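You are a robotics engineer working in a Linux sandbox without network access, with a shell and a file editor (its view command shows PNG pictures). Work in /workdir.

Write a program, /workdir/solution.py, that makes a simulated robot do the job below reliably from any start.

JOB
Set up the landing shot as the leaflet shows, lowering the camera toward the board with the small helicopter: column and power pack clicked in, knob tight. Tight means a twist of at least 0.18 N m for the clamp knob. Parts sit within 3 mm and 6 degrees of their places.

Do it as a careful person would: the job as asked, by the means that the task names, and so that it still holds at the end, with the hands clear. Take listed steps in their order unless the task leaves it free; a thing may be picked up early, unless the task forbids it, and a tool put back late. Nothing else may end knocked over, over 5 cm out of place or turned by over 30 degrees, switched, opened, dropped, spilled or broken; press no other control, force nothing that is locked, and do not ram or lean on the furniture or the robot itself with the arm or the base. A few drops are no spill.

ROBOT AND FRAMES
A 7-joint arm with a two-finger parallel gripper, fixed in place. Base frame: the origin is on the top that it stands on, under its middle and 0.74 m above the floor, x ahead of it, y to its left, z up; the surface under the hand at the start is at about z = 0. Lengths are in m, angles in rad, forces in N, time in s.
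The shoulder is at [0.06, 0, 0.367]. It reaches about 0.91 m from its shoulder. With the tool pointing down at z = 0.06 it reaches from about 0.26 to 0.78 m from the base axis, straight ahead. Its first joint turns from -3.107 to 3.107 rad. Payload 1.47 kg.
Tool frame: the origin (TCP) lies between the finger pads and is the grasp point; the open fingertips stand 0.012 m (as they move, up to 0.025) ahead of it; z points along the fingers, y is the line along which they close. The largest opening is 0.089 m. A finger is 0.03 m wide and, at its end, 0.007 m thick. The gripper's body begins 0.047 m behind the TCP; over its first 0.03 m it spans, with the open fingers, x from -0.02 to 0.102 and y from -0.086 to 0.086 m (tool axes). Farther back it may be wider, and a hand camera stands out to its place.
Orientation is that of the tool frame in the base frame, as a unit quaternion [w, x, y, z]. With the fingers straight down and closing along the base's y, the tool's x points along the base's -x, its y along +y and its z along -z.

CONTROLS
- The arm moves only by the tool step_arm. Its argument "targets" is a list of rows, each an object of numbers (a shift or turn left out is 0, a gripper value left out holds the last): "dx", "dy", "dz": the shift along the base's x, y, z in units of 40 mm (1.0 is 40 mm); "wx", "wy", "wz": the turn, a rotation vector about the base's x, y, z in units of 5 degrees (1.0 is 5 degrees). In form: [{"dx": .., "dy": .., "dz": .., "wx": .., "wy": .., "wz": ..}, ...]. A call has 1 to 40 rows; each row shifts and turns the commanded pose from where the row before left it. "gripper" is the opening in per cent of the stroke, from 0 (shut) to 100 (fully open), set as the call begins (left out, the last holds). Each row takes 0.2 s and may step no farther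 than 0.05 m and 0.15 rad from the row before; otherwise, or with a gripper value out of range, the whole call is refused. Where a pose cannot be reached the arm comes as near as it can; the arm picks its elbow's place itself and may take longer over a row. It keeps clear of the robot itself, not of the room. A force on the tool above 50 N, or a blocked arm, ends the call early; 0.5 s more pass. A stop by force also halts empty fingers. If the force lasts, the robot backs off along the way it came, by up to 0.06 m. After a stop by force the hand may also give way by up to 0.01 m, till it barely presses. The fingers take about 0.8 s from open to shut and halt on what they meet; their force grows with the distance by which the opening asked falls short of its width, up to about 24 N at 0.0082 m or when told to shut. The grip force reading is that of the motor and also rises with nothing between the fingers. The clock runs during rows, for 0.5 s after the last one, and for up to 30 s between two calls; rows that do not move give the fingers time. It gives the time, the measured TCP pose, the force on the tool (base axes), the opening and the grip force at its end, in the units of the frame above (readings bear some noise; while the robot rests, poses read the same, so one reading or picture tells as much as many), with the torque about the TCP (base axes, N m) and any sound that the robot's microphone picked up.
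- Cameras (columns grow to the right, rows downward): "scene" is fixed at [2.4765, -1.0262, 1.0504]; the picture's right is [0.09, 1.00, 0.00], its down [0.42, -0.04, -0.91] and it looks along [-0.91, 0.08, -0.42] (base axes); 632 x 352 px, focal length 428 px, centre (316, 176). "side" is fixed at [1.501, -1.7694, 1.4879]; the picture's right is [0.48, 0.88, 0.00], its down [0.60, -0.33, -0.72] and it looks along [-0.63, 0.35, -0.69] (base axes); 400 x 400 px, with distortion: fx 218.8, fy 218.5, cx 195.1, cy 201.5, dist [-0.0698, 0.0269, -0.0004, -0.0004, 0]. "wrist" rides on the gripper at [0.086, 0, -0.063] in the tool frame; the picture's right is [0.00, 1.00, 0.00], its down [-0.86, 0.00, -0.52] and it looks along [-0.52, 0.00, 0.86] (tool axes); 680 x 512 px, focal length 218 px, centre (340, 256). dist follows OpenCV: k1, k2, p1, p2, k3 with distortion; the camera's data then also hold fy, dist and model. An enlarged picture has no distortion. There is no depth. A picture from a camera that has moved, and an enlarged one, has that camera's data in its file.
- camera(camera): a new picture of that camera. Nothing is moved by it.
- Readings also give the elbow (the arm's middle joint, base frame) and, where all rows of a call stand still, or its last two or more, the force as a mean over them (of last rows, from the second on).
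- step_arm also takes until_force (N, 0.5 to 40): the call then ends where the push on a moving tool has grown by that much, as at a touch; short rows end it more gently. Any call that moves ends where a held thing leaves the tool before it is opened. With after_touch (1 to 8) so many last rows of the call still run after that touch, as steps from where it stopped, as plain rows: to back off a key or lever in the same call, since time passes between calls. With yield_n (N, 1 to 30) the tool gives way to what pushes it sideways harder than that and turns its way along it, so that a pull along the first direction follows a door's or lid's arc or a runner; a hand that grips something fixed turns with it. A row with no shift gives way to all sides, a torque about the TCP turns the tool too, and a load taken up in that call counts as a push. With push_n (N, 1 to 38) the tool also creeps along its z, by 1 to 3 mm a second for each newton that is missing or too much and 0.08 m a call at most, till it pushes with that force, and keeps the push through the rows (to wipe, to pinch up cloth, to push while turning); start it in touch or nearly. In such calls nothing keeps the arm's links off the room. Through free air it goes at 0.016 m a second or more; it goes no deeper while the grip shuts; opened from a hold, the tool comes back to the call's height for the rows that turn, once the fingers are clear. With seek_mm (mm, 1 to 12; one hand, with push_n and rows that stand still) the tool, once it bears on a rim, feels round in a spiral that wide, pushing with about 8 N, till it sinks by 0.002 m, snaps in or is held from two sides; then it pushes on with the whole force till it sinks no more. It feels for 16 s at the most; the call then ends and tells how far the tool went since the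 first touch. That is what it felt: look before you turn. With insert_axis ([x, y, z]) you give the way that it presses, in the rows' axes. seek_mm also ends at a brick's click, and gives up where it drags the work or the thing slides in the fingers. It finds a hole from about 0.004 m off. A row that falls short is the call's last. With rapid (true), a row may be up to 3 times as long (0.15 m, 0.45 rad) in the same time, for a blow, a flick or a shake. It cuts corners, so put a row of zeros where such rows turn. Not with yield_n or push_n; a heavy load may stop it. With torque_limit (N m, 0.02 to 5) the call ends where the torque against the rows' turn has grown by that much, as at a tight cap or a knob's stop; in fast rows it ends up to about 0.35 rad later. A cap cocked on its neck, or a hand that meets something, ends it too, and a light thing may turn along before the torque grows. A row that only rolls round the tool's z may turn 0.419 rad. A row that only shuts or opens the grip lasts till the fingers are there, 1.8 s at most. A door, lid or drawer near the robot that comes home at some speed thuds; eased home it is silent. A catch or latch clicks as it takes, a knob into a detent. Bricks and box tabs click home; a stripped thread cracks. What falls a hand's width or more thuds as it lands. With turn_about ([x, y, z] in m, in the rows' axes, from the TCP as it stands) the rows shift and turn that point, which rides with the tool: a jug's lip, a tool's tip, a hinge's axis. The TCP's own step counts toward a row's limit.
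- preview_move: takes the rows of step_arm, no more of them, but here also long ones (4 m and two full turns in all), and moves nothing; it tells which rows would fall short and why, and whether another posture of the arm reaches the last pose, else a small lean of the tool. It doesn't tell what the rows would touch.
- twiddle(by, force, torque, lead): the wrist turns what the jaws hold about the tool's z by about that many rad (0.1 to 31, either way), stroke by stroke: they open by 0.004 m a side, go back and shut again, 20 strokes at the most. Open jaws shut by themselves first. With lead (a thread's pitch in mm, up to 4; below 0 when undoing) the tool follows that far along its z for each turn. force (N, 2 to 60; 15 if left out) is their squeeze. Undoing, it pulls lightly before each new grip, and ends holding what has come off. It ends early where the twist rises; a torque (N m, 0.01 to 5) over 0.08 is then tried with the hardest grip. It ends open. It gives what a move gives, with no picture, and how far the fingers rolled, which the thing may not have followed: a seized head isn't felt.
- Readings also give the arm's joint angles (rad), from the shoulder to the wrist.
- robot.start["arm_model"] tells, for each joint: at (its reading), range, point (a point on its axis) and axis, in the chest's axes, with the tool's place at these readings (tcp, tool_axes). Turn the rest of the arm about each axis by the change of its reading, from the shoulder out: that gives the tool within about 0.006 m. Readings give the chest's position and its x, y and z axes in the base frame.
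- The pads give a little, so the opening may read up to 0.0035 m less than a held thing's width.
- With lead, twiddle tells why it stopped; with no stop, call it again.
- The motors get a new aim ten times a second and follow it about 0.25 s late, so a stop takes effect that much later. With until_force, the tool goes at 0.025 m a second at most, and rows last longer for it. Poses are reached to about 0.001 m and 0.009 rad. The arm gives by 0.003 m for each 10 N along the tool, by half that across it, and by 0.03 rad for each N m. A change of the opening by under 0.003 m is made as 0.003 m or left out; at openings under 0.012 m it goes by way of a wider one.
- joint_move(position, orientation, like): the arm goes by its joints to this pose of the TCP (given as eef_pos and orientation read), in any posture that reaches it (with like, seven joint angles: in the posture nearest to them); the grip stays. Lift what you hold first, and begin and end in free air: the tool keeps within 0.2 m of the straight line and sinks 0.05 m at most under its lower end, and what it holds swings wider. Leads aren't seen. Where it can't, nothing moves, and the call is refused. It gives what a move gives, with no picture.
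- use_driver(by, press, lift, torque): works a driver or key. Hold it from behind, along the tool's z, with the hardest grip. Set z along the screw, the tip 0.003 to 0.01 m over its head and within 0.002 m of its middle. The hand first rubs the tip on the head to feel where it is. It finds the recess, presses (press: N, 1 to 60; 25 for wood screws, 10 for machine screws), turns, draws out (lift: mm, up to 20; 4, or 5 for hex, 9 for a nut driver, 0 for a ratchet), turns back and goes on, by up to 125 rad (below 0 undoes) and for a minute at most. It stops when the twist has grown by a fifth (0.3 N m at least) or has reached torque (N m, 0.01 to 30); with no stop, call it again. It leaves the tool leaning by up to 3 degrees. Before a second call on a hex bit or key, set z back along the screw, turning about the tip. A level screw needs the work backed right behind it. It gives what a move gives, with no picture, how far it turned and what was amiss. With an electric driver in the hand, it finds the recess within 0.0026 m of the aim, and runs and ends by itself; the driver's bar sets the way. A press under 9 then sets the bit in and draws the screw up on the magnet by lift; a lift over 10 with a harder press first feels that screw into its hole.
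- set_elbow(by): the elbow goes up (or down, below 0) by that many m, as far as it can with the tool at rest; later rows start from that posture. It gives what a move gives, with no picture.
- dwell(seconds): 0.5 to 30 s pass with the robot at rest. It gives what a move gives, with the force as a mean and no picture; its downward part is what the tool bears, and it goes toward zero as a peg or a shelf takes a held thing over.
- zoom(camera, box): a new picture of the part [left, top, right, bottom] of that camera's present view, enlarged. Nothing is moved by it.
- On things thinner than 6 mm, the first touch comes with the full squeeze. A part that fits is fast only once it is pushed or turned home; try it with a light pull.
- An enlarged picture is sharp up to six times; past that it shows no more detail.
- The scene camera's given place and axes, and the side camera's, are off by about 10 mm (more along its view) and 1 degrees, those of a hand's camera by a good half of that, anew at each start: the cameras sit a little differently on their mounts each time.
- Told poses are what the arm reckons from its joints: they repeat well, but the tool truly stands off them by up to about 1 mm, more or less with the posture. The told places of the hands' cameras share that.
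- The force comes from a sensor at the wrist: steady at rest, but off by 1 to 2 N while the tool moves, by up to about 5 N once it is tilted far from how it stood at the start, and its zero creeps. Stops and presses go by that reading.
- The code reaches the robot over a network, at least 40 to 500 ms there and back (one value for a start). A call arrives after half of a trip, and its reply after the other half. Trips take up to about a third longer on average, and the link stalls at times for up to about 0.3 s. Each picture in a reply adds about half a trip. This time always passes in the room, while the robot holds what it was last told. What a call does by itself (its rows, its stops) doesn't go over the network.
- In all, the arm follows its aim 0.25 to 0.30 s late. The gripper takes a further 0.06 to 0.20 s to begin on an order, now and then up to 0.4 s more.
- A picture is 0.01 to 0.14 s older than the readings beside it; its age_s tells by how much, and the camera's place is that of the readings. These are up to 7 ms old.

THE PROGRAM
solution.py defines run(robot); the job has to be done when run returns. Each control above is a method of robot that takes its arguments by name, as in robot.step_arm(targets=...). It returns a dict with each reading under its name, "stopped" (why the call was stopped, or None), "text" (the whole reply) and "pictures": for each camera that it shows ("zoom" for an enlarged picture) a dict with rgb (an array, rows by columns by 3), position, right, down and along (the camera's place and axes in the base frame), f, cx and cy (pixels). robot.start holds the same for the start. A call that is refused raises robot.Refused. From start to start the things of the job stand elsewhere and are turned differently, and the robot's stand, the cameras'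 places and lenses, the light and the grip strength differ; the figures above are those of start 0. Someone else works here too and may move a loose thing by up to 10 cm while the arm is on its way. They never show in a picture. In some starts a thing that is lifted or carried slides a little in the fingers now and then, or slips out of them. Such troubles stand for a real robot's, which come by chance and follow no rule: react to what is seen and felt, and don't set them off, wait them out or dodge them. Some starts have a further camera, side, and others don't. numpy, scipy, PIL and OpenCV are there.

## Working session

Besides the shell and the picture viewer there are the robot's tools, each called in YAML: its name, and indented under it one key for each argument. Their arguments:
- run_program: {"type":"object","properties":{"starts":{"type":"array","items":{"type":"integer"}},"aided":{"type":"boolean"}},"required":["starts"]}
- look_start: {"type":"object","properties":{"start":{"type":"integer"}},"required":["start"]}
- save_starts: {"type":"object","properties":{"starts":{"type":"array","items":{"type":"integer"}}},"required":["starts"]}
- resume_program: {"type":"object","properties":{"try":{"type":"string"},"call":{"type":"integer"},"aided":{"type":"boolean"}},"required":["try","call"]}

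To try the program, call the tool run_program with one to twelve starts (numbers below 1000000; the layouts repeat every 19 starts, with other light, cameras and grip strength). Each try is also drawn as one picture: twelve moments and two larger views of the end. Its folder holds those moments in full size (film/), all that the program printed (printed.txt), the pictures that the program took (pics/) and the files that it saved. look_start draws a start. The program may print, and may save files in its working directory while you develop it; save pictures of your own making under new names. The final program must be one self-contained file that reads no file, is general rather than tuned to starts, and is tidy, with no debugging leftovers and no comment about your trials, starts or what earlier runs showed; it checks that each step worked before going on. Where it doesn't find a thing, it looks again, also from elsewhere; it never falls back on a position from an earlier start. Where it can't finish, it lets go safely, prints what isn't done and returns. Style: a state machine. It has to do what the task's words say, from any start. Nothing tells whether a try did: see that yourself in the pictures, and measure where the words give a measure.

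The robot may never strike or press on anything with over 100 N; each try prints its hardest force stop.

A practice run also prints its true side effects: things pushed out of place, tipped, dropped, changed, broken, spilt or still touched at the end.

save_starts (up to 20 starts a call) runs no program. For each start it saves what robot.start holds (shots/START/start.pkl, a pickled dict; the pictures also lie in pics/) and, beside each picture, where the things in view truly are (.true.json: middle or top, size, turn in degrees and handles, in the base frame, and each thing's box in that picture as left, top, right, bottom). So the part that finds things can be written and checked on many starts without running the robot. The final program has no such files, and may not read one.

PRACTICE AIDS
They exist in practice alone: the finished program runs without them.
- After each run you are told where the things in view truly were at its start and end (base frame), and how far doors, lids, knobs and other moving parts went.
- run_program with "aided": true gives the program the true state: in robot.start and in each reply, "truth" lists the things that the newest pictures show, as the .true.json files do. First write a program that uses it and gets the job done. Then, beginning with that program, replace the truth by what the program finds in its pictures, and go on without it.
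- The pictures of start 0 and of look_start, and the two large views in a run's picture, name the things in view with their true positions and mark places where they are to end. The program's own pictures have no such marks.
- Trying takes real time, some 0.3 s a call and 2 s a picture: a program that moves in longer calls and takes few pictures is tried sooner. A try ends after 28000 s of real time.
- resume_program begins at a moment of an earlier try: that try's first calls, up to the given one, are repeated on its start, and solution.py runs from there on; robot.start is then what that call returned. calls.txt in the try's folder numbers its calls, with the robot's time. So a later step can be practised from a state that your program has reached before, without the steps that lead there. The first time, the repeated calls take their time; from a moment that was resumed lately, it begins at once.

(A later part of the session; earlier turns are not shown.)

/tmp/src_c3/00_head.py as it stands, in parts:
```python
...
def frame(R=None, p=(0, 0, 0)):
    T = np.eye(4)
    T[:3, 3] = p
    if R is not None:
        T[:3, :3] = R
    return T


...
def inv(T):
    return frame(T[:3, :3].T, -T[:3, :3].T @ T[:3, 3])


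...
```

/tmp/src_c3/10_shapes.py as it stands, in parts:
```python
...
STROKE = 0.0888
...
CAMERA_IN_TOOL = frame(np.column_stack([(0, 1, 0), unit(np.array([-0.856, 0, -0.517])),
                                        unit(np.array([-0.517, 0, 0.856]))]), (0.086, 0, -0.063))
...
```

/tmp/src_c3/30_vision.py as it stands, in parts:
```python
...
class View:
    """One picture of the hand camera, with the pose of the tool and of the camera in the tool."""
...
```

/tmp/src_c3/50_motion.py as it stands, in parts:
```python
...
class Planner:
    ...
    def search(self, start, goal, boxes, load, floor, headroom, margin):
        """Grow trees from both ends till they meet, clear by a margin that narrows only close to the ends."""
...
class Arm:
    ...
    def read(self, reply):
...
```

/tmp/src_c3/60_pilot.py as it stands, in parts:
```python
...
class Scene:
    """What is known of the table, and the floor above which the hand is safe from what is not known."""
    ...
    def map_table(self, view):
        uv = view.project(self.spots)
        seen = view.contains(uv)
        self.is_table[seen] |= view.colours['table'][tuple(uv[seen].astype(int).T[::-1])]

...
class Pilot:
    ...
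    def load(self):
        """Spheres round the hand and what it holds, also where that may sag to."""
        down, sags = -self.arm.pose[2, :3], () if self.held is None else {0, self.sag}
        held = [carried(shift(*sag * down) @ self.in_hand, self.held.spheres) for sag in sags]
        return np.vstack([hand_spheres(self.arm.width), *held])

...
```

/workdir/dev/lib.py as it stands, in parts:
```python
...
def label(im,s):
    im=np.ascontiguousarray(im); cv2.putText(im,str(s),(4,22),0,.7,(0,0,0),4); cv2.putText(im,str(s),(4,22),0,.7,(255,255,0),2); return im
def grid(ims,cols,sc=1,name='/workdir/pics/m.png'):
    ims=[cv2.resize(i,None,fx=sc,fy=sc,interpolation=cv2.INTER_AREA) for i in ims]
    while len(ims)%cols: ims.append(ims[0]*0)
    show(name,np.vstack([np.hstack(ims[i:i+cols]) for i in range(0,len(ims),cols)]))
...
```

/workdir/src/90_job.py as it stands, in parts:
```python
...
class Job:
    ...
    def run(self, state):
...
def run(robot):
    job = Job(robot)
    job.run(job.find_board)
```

```bash
cd /workdir && python - <<'E'
exec(open('dev/lib.py').read())
fs=sorted(glob.glob('runs/066_start239/pics/*.png'))
for f in fs:
    n=int(os.path.basename(f)[:3])
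    if 225<n<300:
        j=json.load(open(f[:-4]+'.json')); print(os.path.basename(f),np.round(j['position'],3),end='; ')
sel=[f for f in fs if 232<int(os.path.basename(f)[:3])<285]
grid([label(cv2.resize(cv2.imread(f)[...,::-1],(340,256)),os.path.basename(f)[:3]) for f in sel],7,.7)
E
echo; sed -n 200,250p runs/066_start239/calls.txt | awk '{printf "%s %s %s; ",$1,$2,$4}'; grep -h -i -E "force|stop" runs/066_start238/calls.txt | head -3
```

```text
232_zoom.png [ 0.272 -0.275  0.181]; 240_zoom.png [ 0.315 -0.374  0.318]; 242_zoom.png [ 0.312 -0.376  0.293]; 255_zoom.png [ 0.51  -0.409  0.343]; 256_zoom.png [ 0.51  -0.409  0.343]; 258_zoom.png [ 0.452 -0.459  0.35 ]; 259_zoom.png [ 0.453 -0.459  0.35 ]; 265_wrist.png [0.385 0.093 0.167]; 266_zoom.png [0.385 0.093 0.167]; 268_zoom.png [0.386 0.093 0.168]; 275_zoom.png [0.384 0.094 0.199]; 279_zoom.png [ 0.465 -0.169  0.364]; 281_zoom.png [ 0.441 -0.382  0.365]; 283_zoom.png [ 0.581 -0.246  0.36 ]; 285_wrist.png [ 0.734 -0.118  0.288]; 286_zoom.png [ 0.734 -0.119  0.288]; 289_wrist.png [ 0.423 -0.028  0.414]; 291_wrist.png [ 0.651 -0.202  0.414]; 293_wrist.png [ 0.724 -0.31   0.409]; 295_wrist.png [ 0.476 -0.38   0.413]; 296_zoom.png [ 0.476 -0.38   0.413]; 
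200 342.4 joint_move; 201 343.8 joint_move; 202 345.9 joint_move; 203 348.4 joint_move; 204 348.6 zoom; 205 351.1 step_arm; 206 351.3 zoom; 207 352.3 step_arm; 208 354.9 step_arm; 209 417.1 twiddle; 210 476.9 twiddle; 211 547.0 twiddle; 212 548.3 step_arm; 213 550.4 step_arm; 214 552.6 joint_move; 215 552.8 zoom; 216 553.2 zoom; 217 556.8 joint_move; 218 556.9 zoom; 219 557.3 zoom; 220 566.6 step_arm; 221 567.8 joint_move; 222 569.7 joint_move; 223 572.4 joint_move; 224 574.1 joint_move; 225 574.3 camera; 226 574.6 zoom; 227 575.7 step_arm; 228 575.8 zoom; 229 576.2 preview_move; 230 577.1 step_arm; 231 580.1 step_arm; 232 582.2 step_arm; 233 584.5 step_arm; 234 584.6 zoom; 235 586.6 joint_move; 236 587.9 step_arm; 237 589.4 joint_move; 238 589.5 zoom; 239 591.9 joint_move; 240 592.0 zoom; 241 595.2 joint_move; 242 595.4 zoom; 243 604.8 joint_move; 244 605.0 camera; 245 605.3 zoom; 246 609.7 joint_move; 247 609.8 camera; 248 612.5 joint_move; 249 612.6 camera; 250 614.3 joint_move; 
```

View /workdir/pics/m.png

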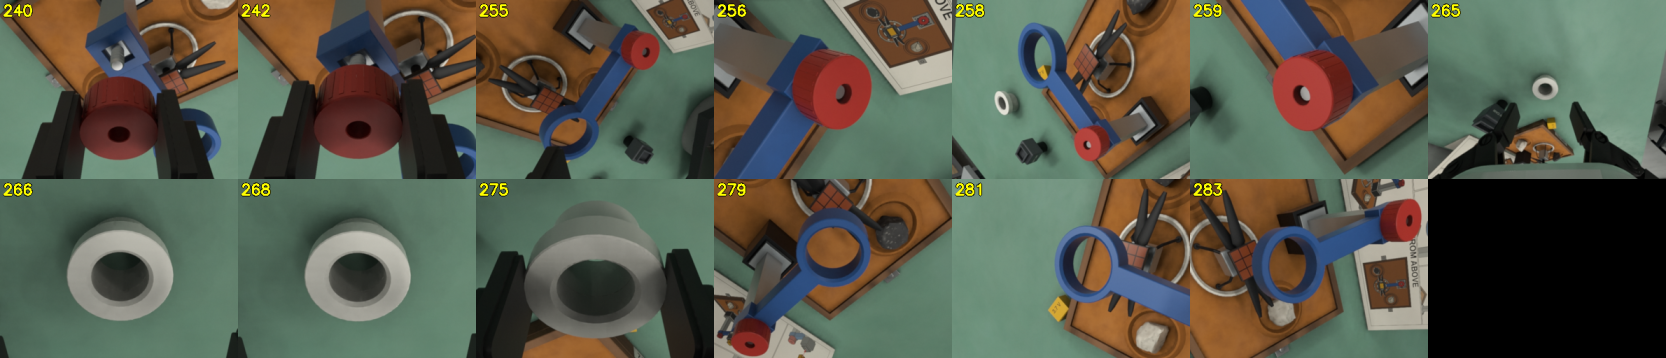

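```bash
cd /workdir && for f in runs/0[4-6]*/trace.txt; do awk -v f=$f '/^== /{s=$2} /stopped/ && !/touch|left the tool|twist|fingers rolled|sank|felt|snap/{print substr(f,6,13), s, substr($0,1,260)}' $f; done | grep -v TROUBLE | tail -12; echo; for f in runs/0[4-6]*/trace.txt; do awk -v f=$f '/^== /{s=$2} /stopped/ && /snap/{print substr(f,6,13), s, substr($0,1,330)}' $f; done | grep -v -E "touch" | tail -6; for f in runs/0[4-6]*/trace.txt; do awk '/^== /{s=$2} /does not find its seat/{print s}' $f; done | sort | uniq -c
```

```text
042_start149/ set_down_column    #313 step_arm 3 [ -0.    0.1 -57.2]  -> [215.1 523.6 168. ] F [ 0.5 -0.2  0.2] T [-100.  130.  -30.] w 14.0 stopped in row 3: the force on the tool passed its limit at 63 N (the readings are from after the stop); the commanded pose is now the measured one
042_start149/ set_down_column    #319 step_arm 3 [ -0.  -0. -57.]  -> [205.7 504.5 167.5] F [ 0.8  0.5 -1.2] T [-20. 170. -40.] w 14.0 stopped in row 2: the force on the tool passed its limit at 50 N (the readings are from after the stop); the commanded pose is now the measured one
042_start149/ set_down_column    #325 step_arm 3 [ -0.   0. -57.]  -> [206.5 504.3 167.6] F [ 0.5  0.4 -0.5] T [-100.  190.  -40.] w 14.0 stopped in row 2: the force on the tool passed its limit at 50 N (the readings are from after the stop); the commanded pose is now the measured one
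042_start149/ set_down_column    #331 step_arm 3 [ -0.1   0.  -57. ]  -> [218.2 526.  161.6] F [ 1.1  0.  -1.1] T [-190.  120.  -20.] w 14.0 stopped in row 3: the force on the tool passed its limit at 57 N (the readings are from after the stop); the commanded pose is now the measured one
042_start149/ set_down_column    #337 step_arm 3 [ -0.   0. -57.]  -> [214.6 522.7 168.6] F [ 0.6 -0.1  0.3] T [-180.  250.  -50.] w 14.0 stopped in row 3: the force on the tool passed its limit at 66 N (the readings are from after the stop); the commanded pose is now the measured one
042_start149/ set_down_column    #343 step_arm 3 [ -0.1   0.  -57. ]  -> [217.9 526.4 160.9] F [ 1.1 -0.2  0.6] T [-160.  130.  -20.] w 14.0 stopped in row 3: the force on the tool passed its limit at 54 N (the readings are from after the stop); the commanded pose is now the measured one
042_start149/ set_down_column    #349 step_arm 3 [  0.   -0.  -56.7]  -> [215.2 523.1 169.1] F [ 0.7 -0.1  0.1] T [-80. 170. -40.] w 14.0 stopped in row 3: the force on the tool passed its limit at 64 N (the readings are from after the stop); the commanded pose is now the measured one
042_start149/ set_down_column    #355 step_arm 3 [ -0.   0. -57.]  -> [217.2 525.1 163.4] F [ 0.4 -0.3  0.1] T [-170.  120.  -10.] w 14.0 stopped in row 3: the force on the tool passed its limit at 54 N (the readings are from after the stop); the commanded pose is now the measured one
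042_start149/ set_down_column    #361 step_arm 3 [  2.4   4.3 -58.2]  -> [286.4 566.  168.8] F [ 0.5 -0.6  0.2] T [-180.  150.  -20.] w 14.0 stopped in row 3: the force on the tool passed its limit at 55 N (the readings are from after the stop); the commanded pose is now the measured one
042_start149/ set_down_column    #367 step_arm 3 [  0.1  -0.  -57. ]  -> [288.9 569.  164.1] F [ 0.9 -0.2  0.4] T [-180.   90.    0.] w 14.0 stopped in row 3: the arm was blocked; the commanded pose is now the measured one
042_start149/ set_down_column    #373 step_arm 3 [ -0.   0. -57.]  -> [287.4 569.1 167.7] F [ 0.5 -0.3  0.3] T [-170.  140.  -20.] w 14.0 stopped in row 3: the force on the tool passed its limit at 54 N (the readings are from after the stop); the commanded pose is now the measured one
059_start1/tr survey_camera    #275 joint_move 0 [0 0 0]  -> [-168.  -118.8  861.2] F [-0.2 -4.3 -3.4] T [ 140.  190. -230.] w 0.0 the forearm leant on something, up to 17 N | stopped: the arm was blocked; the commanded pose is now the measured one

042_start148/ carry_helicopter    #520 joint_move 0 [0 0 0]  -> [425.5 216.3 161.5] F [-3.2 -4.7  0.7] T [ 90.  60. 100.] w 29.9 heard: snap | stopped: the force on the tool passed its limit at 62 N (the readings are from after the stop); the commanded pose is now the measured one
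042_start153/ press_column    #170 step_arm 8 [0 0 0] {'push_n': 23} -> [371.9 431.5 214.6] F [-3.4 -7.1 22.3] T [ 50.  50. -10.] w 0.0 heard: snap | stopped in row 4: the force on the tool passed its limit at 50 N (the readings are from after the stop); the commanded pose is now the measured one
048_start173/ press_column    #174 step_arm 8 [0 0 0] {'push_n': 23} -> [ 523.6 -141.3  214.5] F [ 0.1  0.  -0.2] T [10. 10. 20.] w 0.0 heard: snap | stopped in row 1: the force on the tool passed its limit at 50 N (the readings are from after the stop); the commanded pose is now the measured one
048_start178/ press_column    #177 step_arm 8 [0 0 0] {'push_n': 23} -> [471.  371.6 213.9] F [-5.6 -5.  21.3] T [-60. -40. -10.] w 0.0 heard: snap | stopped in row 2: the force on the tool passed its limit at 50 N (the readings are from after the stop); the commanded pose is now the measured one
050_start185/ press_column    #157 step_arm 8 [0 0 0] {'push_n': 20} -> [469.7 320.6 213.5] F [-5.3 -3.1 19.9] T [10. 70. 10.] w 0.0 heard: snap | stopped in row 8: the force on the tool passed its limit at 50 N (the readings are from after the stop); the commanded pose is now the measured one
059_start1/tr press_column    #142 step_arm 8 [0 0 0] {'push_n': 23} -> [371.9 430.6 214.6] F [-4.5 -5.  21.2] T [-50.   0. -10.] w 0.0 heard: snap | stopped in row 3: the force on the tool passed its limit at 50 N (the readings are from after the stop); the commanded pose is now the measured one
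      1 seat_black-boulder
      1 seat_camera
      2 seat_column
     11 seat_power-pack
```

```bash
cd /workdir && grep -n -B12 -A8 "forearm leant" runs/059_start1/trace.txt | cut -c1-220; grep -l -E "leant|blocked" runs/0[3-6]*/trace.txt; grep -n -E "STAND|WALL_BOXES" src/*.py | head; grep -h -E "leant|arm was blocked" runs/0[5-6]*/printed.txt | sort | uniq -c
```

```text
341-   #264 swing [354.2 393.2 352.5] [0.69, 0.42, 0.04, 1.45, 0.38, 1.73, -1.38] off 0.05
342-   #265 swing [354.  393.8 317.7] [0.69, 0.44, 0.05, 1.52, 0.38, 1.65, -1.41] off 0.05
343-  locate v084_survey_camera camera 0.16 err [-342.4 -751.5  911.9] tilt 0/90
344-   #267 swing [450.  355.3 692.8] [1.85, -0.76, -0.87, 2.06, -0.07, 0.33, -2.2] off 0.01
345-   #268 swing [468.8 411.1 563.4] [2.44, -1.44, -1.22, 2.34, 0.16, -0.34, -3.04] off 0.44
346-   #269 swing [221.5 511.9 335. ] [3.06, -1.76, -1.86, 2.58, -0.57, -1.11, -2.76] off 0.23
347-   #270 swing [553.3 194.8 664.9] [2.26, -1.71, -1.23, 2.3, -0.74, -0.57, -1.19] off 0.59
348-   #271 swing [491.1 -74.3 814.7] [0.75, -0.64, -0.93, 2.16, 2.22, 1.33, -2.15] off 2.37
349-   #272 swing [ 248.8 -258.8  911.2] [-0.11, -0.57, -0.8, 2.09, 2.37, 1.77, -1.17] off 2.39
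350-   #273 swing [ -76.2 -257.6  923.6] [-0.41, -0.77, -1.04, 1.98, 2.4, 2.02, -0.39] off 2.31
351-   #274 swing [-336.9  -59.3  833.4] [-0.77, 0.18, -1.86, 1.84, -2.12, 2.04, 1.42] off 2.38
352-   #275 swing [-168.  -118.8  861.2] [-0.33, -0.78, 0.14, 1.13, -1.7, 2.43, 0.63] off 2.03
353:   #275 joint_move 0 [0 0 0]  -> [-168.  -118.8  861.2] F [-0.2 -4.3 -3.4] T [ 140.  190. -230.] w 0.0 the forearm leant on something, up to 17 N | stopped: the arm was blocked; the commanded pose is now the measured
354-   #276 swing [ 252.7 -149.2  657.4] [-0.04, -0.76, 0.08, 1.89, -0.71, 1.9, -0.38] off 0.01
355-   #277 swing [264.6 120.6 326.2] [0.29, -0.74, -0.0, 2.66, 0.26, 1.37, -1.36] off 0.02
356-  locate v086_survey_camera camera 0.13 err [ -514.1 -1169.4   755.4] tilt 174/90
357-  locate v087_survey_camera camera 0.1 err [ -528.4 -1139.1   746. ] tilt 65/90
358-   #281 swing [113.6 370.6 325.6] [1.24, -0.43, 0.05, 2.51, 0.35, 0.94, -0.47] off 0.02
359-  locate v089_survey_camera camera 0.16 err [   35.8 -1302.4   755.5] tilt 0/90
360-  locate v090_survey_camera camera 0.49 err [-379.3 -715.2  763.9] tilt 66/90
361-   #285 swing [239.9 495.4 221. ] [1.34, 0.42, -0.02, 1.79, -0.28, 1.1, -1.14] off 0.01
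runs/042_start149/trace.txt
runs/059_start1/trace.txt
src/10_shapes.py:122:WALL_BOXES = [box(4000, 1000, 0, 2000, 0, 860)]
src/10_shapes.py:124:STAND = Shape(block(288, 360, 68, 100, -8, 42), post(68, 100, 450, 60, 0, 12), post(115, 0, 68, 0, 0, 12), spacing=50.)
src/10_shapes.py:125:STAND_BOXES = [box(288, 360, 66, 101, -8, 42), drum(115, 0, 70), drum(66, 100, 290, 60, 0),
src/60_pilot.py:15:        boxes = list(STAND_BOXES)
src/60_pilot.py:17:            boxes += placed(self.board, BOARD_BOXES + WALL_BOXES)
src/60_pilot.py:25:        fixed = [(STAND, np.eye(4)), (BOARD, self.board), (LEAFLET, self.leaflet)]
src/60_pilot.py:64:        boxes = STAND_BOXES + [b for part, T in self.parts.items() for b in placed(T, part.boxes)]
```

```bash
cd /workdir && python - <<'E'
import glob,re,numpy as np,collections
R=[]
for f in sorted(glob.glob('runs/0[4-6]*/trace.txt')):
    s=''
    for l in open(f):
        if l.startswith('== '): s=l.split()[1]
        m=re.search(r'#(\d+) swing \[([^\]]*)\] \[([^\]]*)\] off (\S+)',l)
        if m: R.append((f[5:-10],s,int(m.group(1)),np.array(m.group(2).split(),float),np.array(m.group(3).split(','),float),float(m.group(4))))
q=np.array([r[4] for r in R]); off=np.array([r[5] for r in R]); z=np.array([r[3][2] for r in R]); print(len(R))
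np.set_printoptions(precision=2,suppress=True,linewidth=200)
for p in (0,.1,1,50,99,99.9,100): print(p,np.percentile(q,p,axis=0),np.percentile(off,p).round(2),np.percentile(z,p).round())
for r in R:
    if r[5]>.3 or abs(r[4][2])>1.6 or r[3][2]>650: print(*r)
E
sed -n 118,130p src/10_shapes.py; python -c "
import pickle; s=pickle.load(open('/workdir/shots/0/start.pkl','rb')); print(s['arm_model']['range'])"
```

```text
9176
0 [-2.53 -1.76 -2.19  0.18 -3.02 -1.49 -3.04] 0.0 72.0
0.1 [-2.03 -1.25 -2.06  0.57 -2.94 -1.26 -2.96] 0.0 104.0
1 [-1.44 -0.61 -0.93  0.89 -2.57 -0.81 -2.76] 0.0 107.0
50 [ 0.34  0.3   0.01  2.05  0.    1.03 -0.2 ] 0.02 222.0
99 [1.49 1.14 0.92 2.76 2.51 1.93 2.7 ] 0.21 507.0
99.9 [2.03 1.3  1.77 2.84 2.99 2.36 2.88] 1.41 763.0
100 [3.06 1.61 2.11 2.92 3.01 2.76 3.05] 3.64 924.0
040_start140 choose_helicopter 109 [-137.6  371.3  329.7] [0.06 0.71 1.74 2.35 0.27 0.94 2.19] 0.05
040_start140 choose_column 255 [508.  104.1 248.3] [-0.24  0.06  0.66  2.28  2.42 -0.28 -2.86] 0.33
040_start144 find_leaflet_ 16 [274.8 -36.7 763.8] [ 0.08  0.04  0.53  0.68 -1.1   2.76  0.58] 0.14
040_start144 survey_ 25 [232.7 -49.7 835.8] [-1.74 -0.44  0.83  0.48 -0.17  2.39  1.7 ] 0.02
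040_start144 survey_ 26 [ 380.4 -143.6  679.7] [-0.79 -0.3   0.41  1.34 -0.19  1.88  1.74] 0.01
040_start144 carry_column 138 [ 619.9 -235.   205.2] [-0.44  0.42  0.08  1.97 -0.66  0.47  1.04] 1.64
040_start146 carry_white-boulder 125 [-112.   418.2  494.4] [-0.32  0.82  1.98  2.53  1.5   0.85  0.63] 0.02
041_start142 survey_ 17 [335.3 -16.3 757.1] [ 0.15 -0.65 -0.07  1.49 -0.1   1.69 -2.58] 0.02
041_start142 approach_camera 297 [328.1  99.6 121.4] [0.02 0.03 0.32 2.68 0.02 0.69 0.06] 0.32
041_start142 carry_power-pack 359 [ 346.6 -291.1  148.3] [-0.76  0.22  0.12  2.35  2.58 -0.19 -1.97] 0.32
041_start144 find_leaflet_ 16 [273.7 -36.7 763.5] [ 0.11  0.03  0.49  0.71 -1.08  2.75  0.59] 0.19
041_start144 survey_ 22 [ 109.2 -192.8  768.5] [-2.34 -0.61 -0.01  1.32  0.8   2.24  2.94] 0.1
041_start145 approach_power-pack 321 [ 593.3 -207.9  444.7] [-0.14 -0.15 -0.19  2.42  0.22 -0.2   1.49] 0.58
041_start145 approach_power-pack 323 [  62.1 -223.9  143.7] [-0.25  0.31 -1.52  2.64 -2.53 -0.57  2.35] 0.65
041_start146 carry_power-pack 407 [371.7 249.6 324.9] [ 0.22 -0.02 -0.21  2.68  1.58  1.55 -2.66] 0.31
042_start148 carry_helicopter 412 [363.6  -5.7 197. ] [ 1.22  0.94 -1.78  2.66  1.36  1.79 -2.4 ] 0.05
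042_start150 calibrate_ 2 [518.8   3.  384.4] [-1.51  0.6   1.83  1.92 -0.58  1.42 -2.67] 0.02
042_start150 approach_white-boulder 68 [183.2 100.3 109.1] [ 2.62 -0.74 -1.76  2.72  2.2  -0.8  -1.84] 0.06
042_start151 approach_white-boulder 65 [389.4 -93.1 381.1] [ 1.5   0.64 -2.19  2.14 -2.54 -1.08  2.78] 0.11
042_start155 calibrate_ 3 [458.2 142.6 288.9] [ 0.53  0.   -0.31  2.14  0.28  1.17 -0.44] 0.32
042_start155 carry_black-boulder 56 [335.1 152.4 145.9] [ 1.19  0.   -0.6   2.62 -0.23  0.75  2.69] 0.31
042_start156 approach_white-boulder 100 [177.1 103.6 109.5] [-1.62 -0.46  1.98  2.71 -2.37 -0.67  2.54] 0.11
042_start156 carry_white-boulder 111 [308.5 216.  106.4] [-1.16 -0.32  1.79  2.8  -1.31 -0.12  2.5 ] 0.07
042_start158 approach_white-boulder 59 [ 381.8 -182.3  372.5] [ 1.12  0.67 -2.08  2.11 -2.45 -1.06  2.76] 0.08
048_start172 carry_knob 231 [332.3  36.9 138.9] [-0.62 -0.1   1.03  2.75  2.63 -0.15 -2.28] 0.47
048_start173 calibrate_ 2 [461.7 -40.  452.6] [ 1.41  0.89 -2.14  1.88  0.74  1.78  2.37] 0.01
048_start173 approach_white-boulder 62 [197.6 -60.3 109. ] [ 1.69 -0.45 -1.98  2.69  2.54 -0.6  -2.23] 0.12
048_start173 carry_bracket 237 [ 293.7 -358.9  151.8] [-0.46  0.2  -0.53  2.4   0.2   0.56  0.3 ] 1.39
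048_start174 carry_knob 362 [288.7 -23.2 201.2] [ 1.67  0.32 -1.96  2.57 -2.7  -0.74  2.21] 0.15
048_start174 approach_power-pack 438 [560.  -78.  316.9] [ 1.41  0.32 -1.61  2.13 -2.87 -0.24 -2.32] 0.19
048_start175 approach_white-boulder 64 [175.5 102.9 109.5] [-1.61 -0.46  1.98  2.72 -2.37 -0.67  2.55] 0.1
048_start175 carry_white-boulder 75 [324.1  79.6  72. ] [-1.92 -0.33  2.11  2.79 -1.65 -0.11  1.97] 0.05
048_start175 carry_white-boulder 76 [395.3 -11.9 117. ] [-1.75 -0.17  1.78  2.78 -1.26  0.21  1.8 ] 0.1
048_start175 carry_white-boulder 77 [346.2 -92.5 123.1] [-1.89  0.07  1.74  2.77 -0.96  0.62  1.66] 0.08
048_start176 press_column 188 [ 523.9 -138.7  428.6] [-0.69  0.02  0.41  1.73 -0.01  1.39  2.07] 0.41
048_start177 approach_white-boulder 60 [ 377.4 -180.8  369.8] [ 1.14  0.66 -2.09  2.13 -2.46 -1.06  2.77] 0.09
048_start177 carry_column 181 [463.2  -6.4 132.4] [ 0.76  0.67 -0.63  1.93 -0.04  1.25  2.14] 1.28
048_start180 approach_camera 248 [328.9  98.9 121.9] [ 0.71  0.04 -0.36  2.67  0.06  0.7   0.04] 0.36
048_start182 carry_column 130 [ 592.9 -209.7  204.2] [-0.9   0.35  0.49  2.23 -0.29  0.16  2.58] 0.76
048_start182 approach_bracket 265 [ 281.1 -200.8  268. ] [ 0.72  0.36 -1.69  2.24 -2.71 -0.99  2.56] 0.33
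050_start183 find_leaflet_ 17 [ 390.9 -268.6  713.3] [-1.09 -0.12  0.21  1.12  0.31  1.78  1.16] 0.09
050_start183 survey_ 20 [ 166.7 -378.6  660.1] [-1.55 -0.14 -0.13  1.35  0.62  1.92  1.17] 0.04
050_start183 survey_ 21 [ 164.7 -374.7  752.9] [-1.68  0.28 -0.19  0.47  0.95  2.33  1.45] 0.14
050_start183 carry_lamp 303 [568.7  12.6 269.6] [ 0.08 -0.01  0.01  2.4   1.79  0.15 -0.74] 0.34
050_start187 approach_knob 243 [248.2 198.8 267.4] [-0.92  0.3   1.94  2.33  2.78 -0.95 -2.2 ] 0.12
050_start188 approach_white-boulder 67 [183.6 101.6 109.5] [ 2.62 -0.76 -1.75  2.72  2.19 -0.81 -1.82] 0.07
050_start189 approach_white-boulder 72 [385.5 -97.9 372.4] [ 1.48  0.65 -2.19  2.18 -2.52 -1.06  2.74] 0.12
050_start190 inspect_ 321 [432.2 280.2 342.5] [ 0.55  0.01  0.36  2.06 -0.64  1.23 -2.48] 0.38
050_start191 carry_knob 190 [331.5  32.6 138.5] [-0.72 -0.1   1.13  2.75  2.62 -0.16 -2.2 ] 0.47
050_start192 approach_white-boulder 61 [198.8 -59.2 110. ] [ 1.69 -0.46 -1.98  2.69  2.54 -0.61 -2.22] 0.12
050_start192 carry_power-pack 345 [ 396.4 -317.5  265.7] [-1.31  0.43  0.04  2.08  1.17  1.56 -2.17] 0.38
050_start193 carry_column 131 [ 351.9 -124.2  164.5] [ 0.32 -0.03 -0.66  2.57 -0.16  0.85 -1.23] 0.34
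050_start193 approach_power-pack 333 [552.8 110.  343.8] [ 1.45  0.21 -1.61  2.17 -1.95 -0.6  -2.1 ] 0.02
050_start193 approach_power-pack 334 [341.9  34.1 368.2] [ 2.03  0.3  -2.15  2.08 -2.87 -1.24 -2.  ] 0.01
050_start194 approach_white-boulder 69 [172.7 102.6 109.9] [-1.6  -0.45  1.97  2.73 -2.37 -0.66  2.55] 0.11
050_start194 carry_white-boulder 80 [280.5 173.1 114.4] [-1.31 -0.33  1.69  2.76 -1.89 -0.37  2.4 ] 0.09
051_start190 carry_power-pack 289 [696.3 171.1 113.7] [ 0.35  0.95 -0.1   1.24  0.02  1.    0.6 ] 1.01
053_start205 approach_helicopter 75 [221.  231.4 133.3] [ 0.89  0.01  0.34  2.7  -0.63  0.8  -0.54] 0.32
054_start205 approach_helicopter 75 [218.8 233.6 141.7] [ 0.9  -0.02  0.33  2.7  -0.59  0.82  1.  ] 0.32
059_start1 survey_camera 267 [450.  355.3 692.8] [ 1.85 -0.76 -0.87  2.06 -0.07  0.33 -2.2 ] 0.01
059_start1 survey_camera 268 [468.8 411.1 563.4] [ 2.44 -1.44 -1.22  2.34  0.16 -0.34 -3.04] 0.44
059_start1 survey_camera 269 [221.5 511.9 335. ] [ 3.06 -1.76 -1.86  2.58 -0.57 -1.11 -2.76] 0.23
059_start1 survey_camera 270 [553.3 194.8 664.9] [ 2.26 -1.71 -1.23  2.3  -0.74 -0.57 -1.19] 0.59
059_start1 survey_camera 271 [491.1 -74.3 814.7] [ 0.75 -0.64 -0.93  2.16  2.22  1.33 -2.15] 2.37
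059_start1 survey_camera 272 [ 248.8 -258.8  911.2] [-0.11 -0.57 -0.8   2.09  2.37  1.77 -1.17] 2.39
059_start1 survey_camera 273 [ -76.2 -257.6  923.6] [-0.41 -0.77 -1.04  1.98  2.4   2.02 -0.39] 2.31
059_start1 survey_camera 274 [-336.9  -59.3  833.4] [-0.77  0.18 -1.86  1.84 -2.12  2.04  1.42] 2.38
059_start1 survey_camera 275 [-168.  -118.8  861.2] [-0.33 -0.78  0.14  1.13 -1.7   2.43  0.63] 2.03
059_start1 survey_camera 276 [ 252.7 -149.2  657.4] [-0.04 -0.76  0.08  1.89 -0.71  1.9  -0.38] 0.01
059_start1 survey_camera 567 [575.9 197.8 756.2] [ 1.48 -0.55 -0.98  2.06 -0.48 -0.27 -0.79] 0.04
059_start1 survey_camera 568 [553.7 -54.9 627. ] [ 1.09 -1.08 -1.1   2.37  2.24  0.64  2.44] 3.48
059_start1 survey_camera 569 [ 493.4 -111.7  533.5] [ 0.94 -1.32 -1.42  2.67  2.09  0.96  2.34] 3.54
059_start1 survey_camera 570 [ 414.7 -143.2  444.5] [ 0.72 -1.55 -1.92  2.91  1.83  1.18  2.3 ] 3.64
059_start1 survey_camera 571 [ 273.2 -509.2  745.5] [-0.06 -0.49 -1.    2.13 -0.37 -0.47 -1.58] 0.08
059_start1 survey_camera 594 [468.4  19.3 320.6] [ 0.45 -0.02 -0.51  2.06  0.19  1.32  1.45] 0.52
059_start1 survey_camera 683 [468.4  18.3 320.6] [ 0.44 -0.02 -0.5   2.06  0.19  1.33  1.44] 0.51
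059_start12 approach_power-pack 538 [-182.4 -281.4  528.6] [-0.08  1.17 -1.92  2.42 -0.73  1.06  3.05] 0.08
059_start12 approach_power-pack 539 [-245.  -392.6  340. ] [-0.44  1.15 -1.86  2.53 -1.27 -0.21  2.62] 0.12
059_start12 approach_power-pack 540 [ -27.3 -209.3  219.8] [-0.79  1.04 -1.81  2.58 -2.14 -1.41  2.48] 0.02
059_start12 approach_power-pack 541 [ 104.8 -347.7  209.6] [ 0.31  0.29 -1.91  2.48 -2.52 -0.43  2.55] 0.13
059_start15 choose_knob 243 [187.5 553.3 340.1] [ 1.18  0.01  0.26  2.25 -1.61  0.52  0.73] 0.45
059_start2 approach_white-boulder 59 [203.1 -62.8 109.7] [ 1.7  -0.47 -1.99  2.67  2.53 -0.62 -2.21] 0.14
059_start2 carry_white-boulder 70 [ 270.4 -172.1  131.9] [ 1.28 -0.11 -1.65  2.72  2.3  -0.3  -1.53] 0.08
059_start2 survey_knob 280 [498.1 -50.6 301.2] [-0.13  0.    0.29  2.19 -0.66  1.16  1.02] 0.31
059_start2 survey_lamp 447 [ 487.6 -113.3  776. ] [-0.35 -0.09 -0.02  0.98  0.2   1.68 -0.29] 0.01
059_start2 survey_lamp 496 [464.8 -39.1 760.1] [-0.14 -0.29 -0.    1.26  0.08  1.57 -0.64] 0.01
059_start3 calibrate_ 2 [461.2 -38.9 459.9] [ 1.39  0.9  -2.14  1.86  0.74  1.8   2.37] 0.01
059_start3 carry_white-boulder 85 [543.   74.5 171.5] [ 0.34  0.19 -0.15  2.48  0.24  0.11 -1.  ] 0.86
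059_start3 carry_column 213 [383.7 148.3 155.1] [ 0.7   0.   -0.34  2.6   0.3   0.62  0.95] 0.35
059_start3 approach_power-pack 533 [342.6  32.  367.2] [ 1.91  0.37 -2.08  2.09 -2.81 -1.26 -2.1 ] 0.05
059_start3 carry_helicopter 728 [462.1 -26.2 151.4] [-0.9   0.67  0.16  2.46  1.57  1.48 -2.38] 0.7
059_start4 calibrate_ 2 [437.9 242.  209.2] [ 0.16 -0.02  0.41  2.55  0.22  0.33 -2.25] 0.39
059_start4 approach_white-boulder 69 [174.7 103.5 109.6] [-1.6  -0.46  1.98  2.72 -2.37 -0.67  2.55] 0.11
059_start4 carry_white-boulder 80 [288.5 168.7 114.9] [-1.32 -0.33  1.69  2.76 -1.87 -0.36  2.4 ] 0.1
059_start6 approach_white-boulder 114 [ 381.5 -174.2  369.7] [ 1.16  0.66 -2.09  2.12 -2.47 -1.06  2.77] 0.09
060_start15 carry_helicopter 315 [429.5 -66.4 151.1] [-0.94  0.98  0.29  1.74  0.64  1.78 -1.2 ] 1.41
061_start3 calibrate_ 2 [461.5 -39.4 460.3] [ 1.39  0.9  -2.14  1.85  0.74  1.8   2.37] 0.01
065_start226 approach_white-boulder 63 [183.8 101.1 109.3] [ 2.62 -0.74 -1.76  2.72  2.2  -0.8  -1.85] 0.06

LEAFLET = Shape(turned(block(420, 1, 0, 297), -0.524, 0, 0, to=(0, -95, 7)), spacing=8.)
LEAFLET_BOXES = [(frame(turn(-0.524, 0, 0), (0, -0.004, 0.124)), np.array([0.214, 0.024, 0.155]), False),
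                 box(430, 100, 0, 150, 0, 55)]
WALL_BOXES = [box(4000, 1000, 0, 2000, 0, 860)]

STAND = Shape(block(288, 360, 68, 100, -8, 42), post(68, 100, 450, 60, 0, 12), post(115, 0, 68, 0, 0, 12), spacing=50.)
STAND_BOXES = [box(288, 360, 66, 101, -8, 42), drum(115, 0, 70), drum(66, 100, 290, 60, 0),
               drum(110, 290, 430, 60, 0), drum(55, 100, 1300, -120, 175)]


# ---------------------------------------------------------------- the hand
STROKE = 0.0888
[[-3.05433, 3.05433], [-2.02458, 2.05949], [-3.05433, 3.05433], [-0.05236, 3.15905], [-3.05433, 3.05433], [-1.65806, 3.10669], [-3.05433, 3.05433]]
```

```bash
cd /workdir && for f in $(grep -l "column does not find" runs/0[4-6]*/trace.txt); do echo $f; grep -B14 -A22 "column does not find" $f | grep -v swing | cut -c1-260; done | head -90; python - <<'E'
exec(open('/workdir/dev/lib.py').read())
def ims(run,a,b):
    fs=[f for f in sorted(glob.glob('/workdir/runs/%s/pics/*zoom.png'%run)) if a<=int(os.path.basename(f)[:3])<=b]
    return [label(cv2.resize(cv2.imread(f)[...,::-1],(340,256)),run[-3:]+':'+os.path.basename(f)[:3]) for f in fs]
grid(ims('066_start246',180,290),9,.6)
E
```

```text
runs/048_start172/trace.txt
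== align_column t 216.9 call 121 cpu 55
  held v052_align_column sup 0.57 0.58 2 change [ 0.1  1.3 -0.7] [ 0.3 -0.1 -0.1] err [-1.4 -1.8  2.4] 90.6
  seat v052_align_column sup 0.78 change [-1.  -2.1 -0.6] 0.2
   #123 step_arm 3 [ -0.9  -3.  -21.8] {'until_force': 10} -> [367.4 407.4 139.7] F [-0.4  0.  -1.8] T [-200.  -40.  -70.] w 21.8 
  held v053_align_column sup 0.56 0.56 2 change [ 0.  -0.3  1.1] [-0.2 -0.   0. ] err [-0.5 -2.2  4.3] 90.1
  seat v053_align_column sup 0.79 change [-0.6 -2.  -0.7] 0.2
   #125 step_arm 1 [ 0.4  0.3 -1.2] {'until_force': 10} -> [368.4 408.1 138.6] F [ 0.2  0.7 -2.5] T [-130.  -20.   10.] w 21.8 
== seat_column t 220.8 call 125 cpu 55
   #126 step_arm 27 [  0.   0. -53.] {'until_force': 5} -> [368.4 407.3 130.6] F [-0.5 -2.7  0.7] T [-310.   50.   60.] w 21.8 stopped in row 6: touch
  left 39.9
   #127 step_arm 3 [0 0 0] {'push_n': 8, 'seek_mm': 3, 'insert_axis': [0, 0, -1]} -> [368.3 405.6 116.3] F [-0.6 -1.5  2.9] T [-160.   10.  -40.] w 21.8 the tool went since the first touch: [-0.0007, -0.0015, -0.0138] | stopped in row 3: it sank and bears agai
  TROUBLE the column does not find its seat
== recover_column t 226.4 call 127 cpu 55
   #128 step_arm 3 [0 0 0]  -> [368.1 405.6 116.3] F [-0.1  0.4  0.7] T [-160.  -40.  -50.] w 21.8 
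   #129 step_arm 4 [ 0.  0. 43.]  -> [367.3 405.  158.8] F [-0.5  0.1 -2. ] T [-170.  -40.  -70.] w 21.8 
== carry_column t 229.4 call 129 cpu 55
  held v054_carry_column sup 0.54 0.59 21 change [-0.3  2.3 -7.3] [0.7 0.1 0. ] err [-1.7 -0.6 -3.3] 90.3
== align_column t 231.7 call 131 cpu 56
  held v055_align_column sup 0.59 0.59 2 change [-0.  -0.5  1.1] [-0.5 -0.  -0. ] err [-1.4 -0.9 -2.7] 90.7
  seat v055_align_column sup 0.78 change [-0.4 -2.3 -0.7] 0.2
   #133 step_arm 4 [ -0.3  -2.4 -24. ] {'until_force': 10} -> [368.7 406.2 145. ] F [-0.3 -0.1 -2.2] T [-120.  -30.  -40.] w 21.8 
  held v056_align_column sup 0.59 0.59 2 change [ 0.  -0.1 -0. ] [-0.1 -0.   0. ] err [-1.2 -1.  -2.8] 89.9
  seat v056_align_column sup 0.79 change [-1.1 -2.2 -0.7] 0.2
   #135 step_arm 1 [-0.8  0.1 -0. ] {'until_force': 10} -> [367.5 406.6 144.7] F [-0.4 -0.3 -1.7] T [-190.  -30.  -60.] w 21.8 
== seat_column t 235.6 call 135 cpu 56
   #136 step_arm 27 [  0.    0.  -52.9] {'until_force': 5} -> [367.8 406.8 117. ] F [ 2.   1.6 -3.5] T [ -60. -180.  -30.] w 21.8 stopped in row 16: touch
  left 20.0
   #137 step_arm 3 [0 0 0] {'push_n': 8, 'seek_mm': 3, 'insert_axis': [0, 0, -1]} -> [369.4 407.   94.9] F [0.1 0.9 4.8] T [ 170. -180.   80.] w 21.8 the tool went since the first touch: [0.0012, -0.0001, -0.0006]
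== release_column t 259.7 call 137 cpu 56
   #138 step_arm 1 [0 0 0] {'gripper': 51.014} -> [369.4 407.   94.9] F [-0.5  0.1  1.2] T [-120.  -40.  -80.] w 45.6 
   #139 step_arm 7 [  0.1 -53.5  12.6]  -> [370.4 346.1 102.5] F [-0.8 -0.1  0.7] T [ -70.  -40. -110.] w 45.6 
   #140 step_arm 4 [ 0.   0.  37.6]  -> [370.1 346.  139.8] F [-0.5 -0.2  0.8] T [-80. -30. -70.] w 45.6 
== press_column t 265.8 call 140 cpu 56
runs/048_start179/trace.txt
== align_column t 260.4 call 160 cpu 65
  held v061_align_column sup 0.65 0.74 21 change [ 2.6 -0.  -3.3] [ 0.  -0.5  0. ] err [-0.4  0.7  0.3] 90.0
  seat v061_align_column sup 0.84 change [-0.8  0.9 -0.4] -0.1
   #162 step_arm 3 [ -2.7   1.  -18.9] {'until_force': 10} -> [498.  320.9 142. ] F [ 0.9  1.2 -4.8] T [-110. -210. -110.] w 22.1 
  held v062_align_column sup 0.73 0.73 2 change [-0.  0.  0.] [ 0.  0. -0.] err [-0.9 -0.2  0.1] 90.0
  seat v062_align_column sup 0.85 change [-1.   0.7 -0.4] 0.0
   #164 step_arm 1 [-0.2 -0.2  0.1] {'until_force': 10} -> [498.  321.  142.4] F [ 0.8  1.4 -4.8] T [-120. -200. -150.] w 22.1 
== seat_column t 263.5 call 164 cpu 66
   #165 step_arm 27 [  0.   0. -53.] {'until_force': 5} -> [498.2 320.4 130.4] F [ 0.9  1.1 -5. ] T [-150. -210. -170.] w 22.1 stopped in row 8: touch
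  left 36.0
   #166 step_arm 3 [0 0 0] {'push_n': 8, 'seek_mm': 3, 'insert_axis': [0, 0, -1]} -> [497.2 319.5 110. ] F [ 0.2  0.2 -0.7] T [-120. -180. -160.] w 22.1 the tool went since the first touch: [-0.0006, -0.0012, -0.02] | stopped in row 3: it sank and bears again,
  TROUBLE the column does not find its seat
== recover_column t 269.6 call 166 cpu 66
   #167 step_arm 3 [0 0 0]  -> [497.  319.5 109.9] F [ 0.4  1.4 -3.6] T [-110. -150. -140.] w 22.1 
   #168 step_arm 5 [ 0.   0.  52.9]  -> [496.5 319.1 163.4] F [ 0.9  1.4 -4.8] T [-110. -220. -170.] w 22.1 
== carry_column t 272.4 call 168 cpu 66
  held v063_carry_column sup 0.76 0.76 2 change [-0.1  0.   0.1] [-0.   0.1  0. ] err [-0.7 -0.1  1.2] 90.0
== align_column t 273.5 call 170 cpu 66
  held v064_align_column sup 0.74 0.74 2 change [-0.  -0.1  0. ] [-0.  0. -0.] err [-0.6 -0.1  1. ] 90.0
  seat v064_align_column sup 0.83 change [-0.4  0.9 -0.3] 0.0
   #172 step_arm 3 [ -0.3   1.  -22.3] {'until_force': 10} -> [498.2 321.3 142.1] F [ 1.   1.1 -4.8] T [-110. -210. -120.] w 22.1 
  held v065_align_column sup 0.74 0.74 2 change [-0.   0.1 -0.1] [ 0.1  0.1 -0. ] err [-0.7  0.3  0.3] 90.0
  seat v065_align_column sup 0.85 change [-0.7  0.7 -0.3] -0.0
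   #174 step_arm 1 [-0.3 -0.3  0.2] {'until_force': 10} -> [498.2 320.9 142.3] F [ 0.8  1.5 -4.8] T [-120. -200. -170.] w 22.1 
== seat_column t 276.4 call 174 cpu 66
   #175 step_arm 27 [  0.   0. -53.] {'until_force': 5} -> [498.5 320.6  95.7] F [ 0.2  0.6 -1.9] T [-130. -190. -140.] w 22.1 stopped in row 26: touch
  left 1.2
== release_column t 282.2 call 175 cpu 66
   #176 step_arm 1 [0 0 0] {'gripper': 51.351} -> [498.5 320.6  95.7] F [ 0.6  1.3 -1.9] T [-130. -240. -160.] w 45.4 
   #177 step_arm 7 [-53.   -0.1  14.6]  -> [444.9 320.7 110.1] F [ 1.1  1.4 -2.1] T [-120. -280. -160.] w 45.4 
   #178 step_arm 3 [ 0.   0.  28.2]  -> [444.4 320.8 138.4] F [ 0.8  1.4 -2. ] T [-120. -290. -140.] w 45.4 
== press_column t 286.6 call 178 cpu 66
```

View /workdir/pics/m.png

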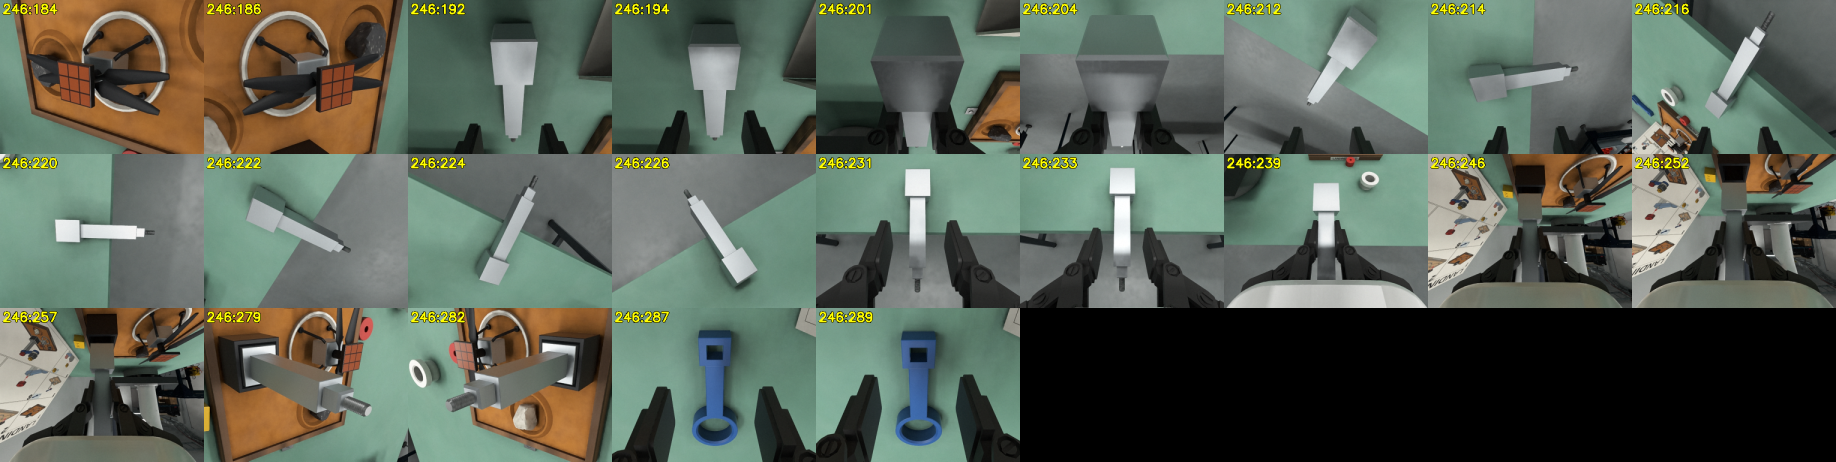

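```bash
cd /workdir && sed -n 1,95p src/30_vision.py; cat runs/066_start246/pics/220_*.json | head -c 900; ls runs/066_start246/pics | grep wrist.png | tr '\n' ' '
```

```text
# ------------------------------------------------------------------ vision
def sort_colours(rgb, tone):
    """The table's tone (taken from the picture where it shows enough), and masks of the colours judged by it."""
    log = np.log(cv2.GaussianBlur(rgb.astype(np.float32), (0, 0), 0.8) + 6)
    tones = np.dstack([log[..., 0] - log[..., 1], log[..., 2] - log[..., 1], log[..., 1]])
    usual, spread = ((-0.33, -0.12, 5.), (0.19, 0.18, 0.8)) if tone is None else (tone, (0.07, 0.07, 0.5))
    green = (np.abs(tones - usual) < spread).all(2)
    tone = np.median(tones[green], axis=0) if green.mean() > 0.04 else np.array(usual)
    red, blue, light = np.moveaxis(tones - tone, 2, 0)
    grey = (red > 0.1) & (red < 0.44) & (blue > -0.08) & (blue < 0.28)
    yellow = (blue < -0.4) & (red + 0.5 * blue < 0.27)
    return tone, {'table': (np.abs(red + 0.05) < 0.14) & (np.abs(blue) < 0.14) & (light > -1.2),
                  'pale': grey & (light > -0.55), 'dark': grey & (light < -0.2) | (red < 0.44) & (light < -1.2),
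                  'blue': (blue > 0.3) & (red < 0.15), 'red': (red > 0.65) & (blue > -0.22), 'yellow': yellow,
                  'sand': (red > 0.5) & (blue < -0.28) & ~yellow}


class View:
    """One picture of the hand camera, with the pose of the tool and of the camera in the tool."""

    def __init__(self, picture, tool, mount, width, tone=None):
        self.rgb, self.f, self.c = picture['rgb'], picture['f'], np.array([picture['cx'], picture['cy']]) - 0.5
        self.tool, self.pose, self.hand = tool, tool @ mount, (hand_shape(width), tool)
        self.size = np.array(self.rgb.shape[1::-1])
        self.smooth = cv2.GaussianBlur(np.log(self.rgb.astype(np.float32) + 25), (0, 0), 0.9)
        self.tone, self.colours = sort_colours(self.rgb, tone)

    def pixels(self, local):
        return self.f * local[..., :2] / np.maximum(local[..., 2:], 1e-3) + self.c

    def project(self, points):
        return self.pixels(apply(inv(self.pose), points))

    def contains(self, uv, border=3):
        return ((uv > border) & (uv < self.size - 1 - border)).all(-1)

    def pixel_size(self, point):
        return apply(inv(self.pose), point)[2] / self.f

    def on_level(self, uv, z):
        """Where the rays through these pixels meet the level z."""
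        uv = np.atleast_2d(uv)
        rays = np.column_stack([(uv - self.c) / self.f, np.ones(len(uv))]) @ self.pose[:3, :3].T
        return self.pose[:3, 3] + rays * ((z - self.pose[2, 3]) / np.minimum(rays[:, 2], -1e-6))[:, None]

    def outline(self, bodies, grow=0):
        """The pixels that the (shape, pose) bodies cover, each of their pieces taken as convex."""
        mask = np.zeros(self.rgb.shape[:2], np.uint8)
        for shape, T in bodies:
            local = apply(inv(self.pose) @ T, shape.v)
            for piece in shape.pieces:
                front, back = local[piece][local[piece, 2] >= 0.01], local[piece][local[piece, 2] < 0.01]
                if len(front):
                    share = (front[:, None, 2:] - 0.01) / (front[:, None, 2:] - back[:, 2:])
                    cuts = (front[:, None] + share * (back - front[:, None])).reshape(-1, 3)
                    uv = np.clip(self.pixels(np.vstack([front, cuts])), -30000, 30000)
                    cv2.fillConvexPoly(mask, cv2.convexHull(np.round(uv).astype(np.int32)), 1)
        return cv2.dilate(mask, np.ones((2 * grow + 1,) * 2, np.uint8)) > 0

    def hidden(self, points, bodies):
        """Which points lie behind a face of one of the (shape, pose) bodies."""
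        out = np.zeros(len(points), bool)
        if not len(points):
            return out
        to_camera = inv(self.pose)
        local = apply(to_camera, points)
        rays, seen = unit(local), self.pixels(local)
        for shape, T in bodies:
            tri = apply(to_camera @ T, shape.v)[shape.triangles]
            uv = self.pixels(tri)
            normal = np.cross(tri[:, 1] - tri[:, 0], tri[:, 2] - tri[:, 0])
            depth = (normal * tri[:, 0]).sum(1)
            use = (depth < 0) & (uv.max(1) > seen.min(0)).all(1) & (uv.min(1) < seen.max(0)).all(1)
            if use.any():
                tri, normal, depth = tri[use], normal[use], depth[use]
                inside = np.ones((len(points), len(tri)), bool)
                for k in range(3):
                    inside &= rays @ np.cross(tri[:, k], tri[:, k - 1]).T >= 0
                i, j = np.nonzero(inside)
                reach = depth[j] / np.minimum((rays[i] * normal[j]).sum(1), -1e-15)
                out[i[reach < norm(local[i]) - 0.0008]] = True
        return out

    def visible_edges(self, shape, T, others=()):
        """Indices of the edge samples that show as outline or crease."""
        eye = unit(apply(inv(T), self.pose[:3, 3]) - shape.points)
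        f1, f2 = (shape.n1 * eye).sum(1) > 0, (shape.n2 * eye).sum(1) > 0
        local = apply(inv(self.pose) @ T, shape.points)
        use = ((f1 != f2) | (shape.sharp & f1)) & (local[:, 2] > 0.02) & self.contains(self.pixels(local))
        idx = np.nonzero(use & (np.abs((shape.along * eye).sum(1)) < 0.97))[0]
        return idx[~self.hidden(apply(T, shape.points[idx]), [(shape, T), self.hand, *others])]

    def edge_matches(self, shape, T, idx, reach):
{"position": [0.3784, -0.3159, 0.406], "right": [0.025, -0.9777, -0.2086], "down": [-0.9451, -0.0911, 0.3138], "along": [-0.3258, 0.1893, -0.9263], "f": 730.5, "cx": 351.7, "cy": 475.2, "age_s": 0.049}000_wrist.png 001_wrist.png 028_wrist.png 031_wrist.png 045_wrist.png 051_wrist.png 056_wrist.png 063_wrist.png 100_wrist.png 133_wrist.png 163_wrist.png 191_wrist.png 219_wrist.png 230_wrist.png 244_wrist.png 254_wrist.png 286_wrist.png 316_wrist.png 351_wrist.png 378_wrist.png 408_wrist.png 445_wrist.png 
```

```bash
cd /workdir && cat > dev/t37.py <<'E'
exec(open('/workdir/dev/lib.py').read())
def wide(f):
    j=json.load(open(f[:-4]+'.json')); j['rgb']=cv2.imread(f)[...,::-1].copy()
    T=frame(np.column_stack([j['right'],j['down'],j['along']]),j['position'])
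    return View(j,T@inv(CAMERA_IN_TOOL),CAMERA_IN_TOOL,STROKE)
def mapimg(sc,mask=None):
    m=(sc.is_table if mask is None else mask).reshape(64,64); im=np.zeros((64,64,3),np.uint8); im[m]=(60,200,90); im[32,32]=255
    return cv2.resize(im[::-1,::-1],(512,512),interpolation=cv2.INTER_NEAREST)
if __name__=='__main__' and sys.argv[0].endswith('t37.py'):
    sc=Scene(); ims=[]
    for f in sorted(glob.glob('runs/066_start246/pics/*wrist.png'))[2:13]:
        v=wide(f); before=sc.is_table.copy(); sc.map_table(v); im=v.rgb.copy(); im[v.colours['table']]=im[v.colours['table']]//2+np.array([120,0,120],np.uint8)
        ims.append(label(cv2.resize(im,(512,512)),os.path.basename(f)[:3]))
        if '191' in f: ims.append(label(mapimg(sc),'map'))
    grid(ims,4,.8)
E
python dev/t37.py
```

```text
(no output)
```

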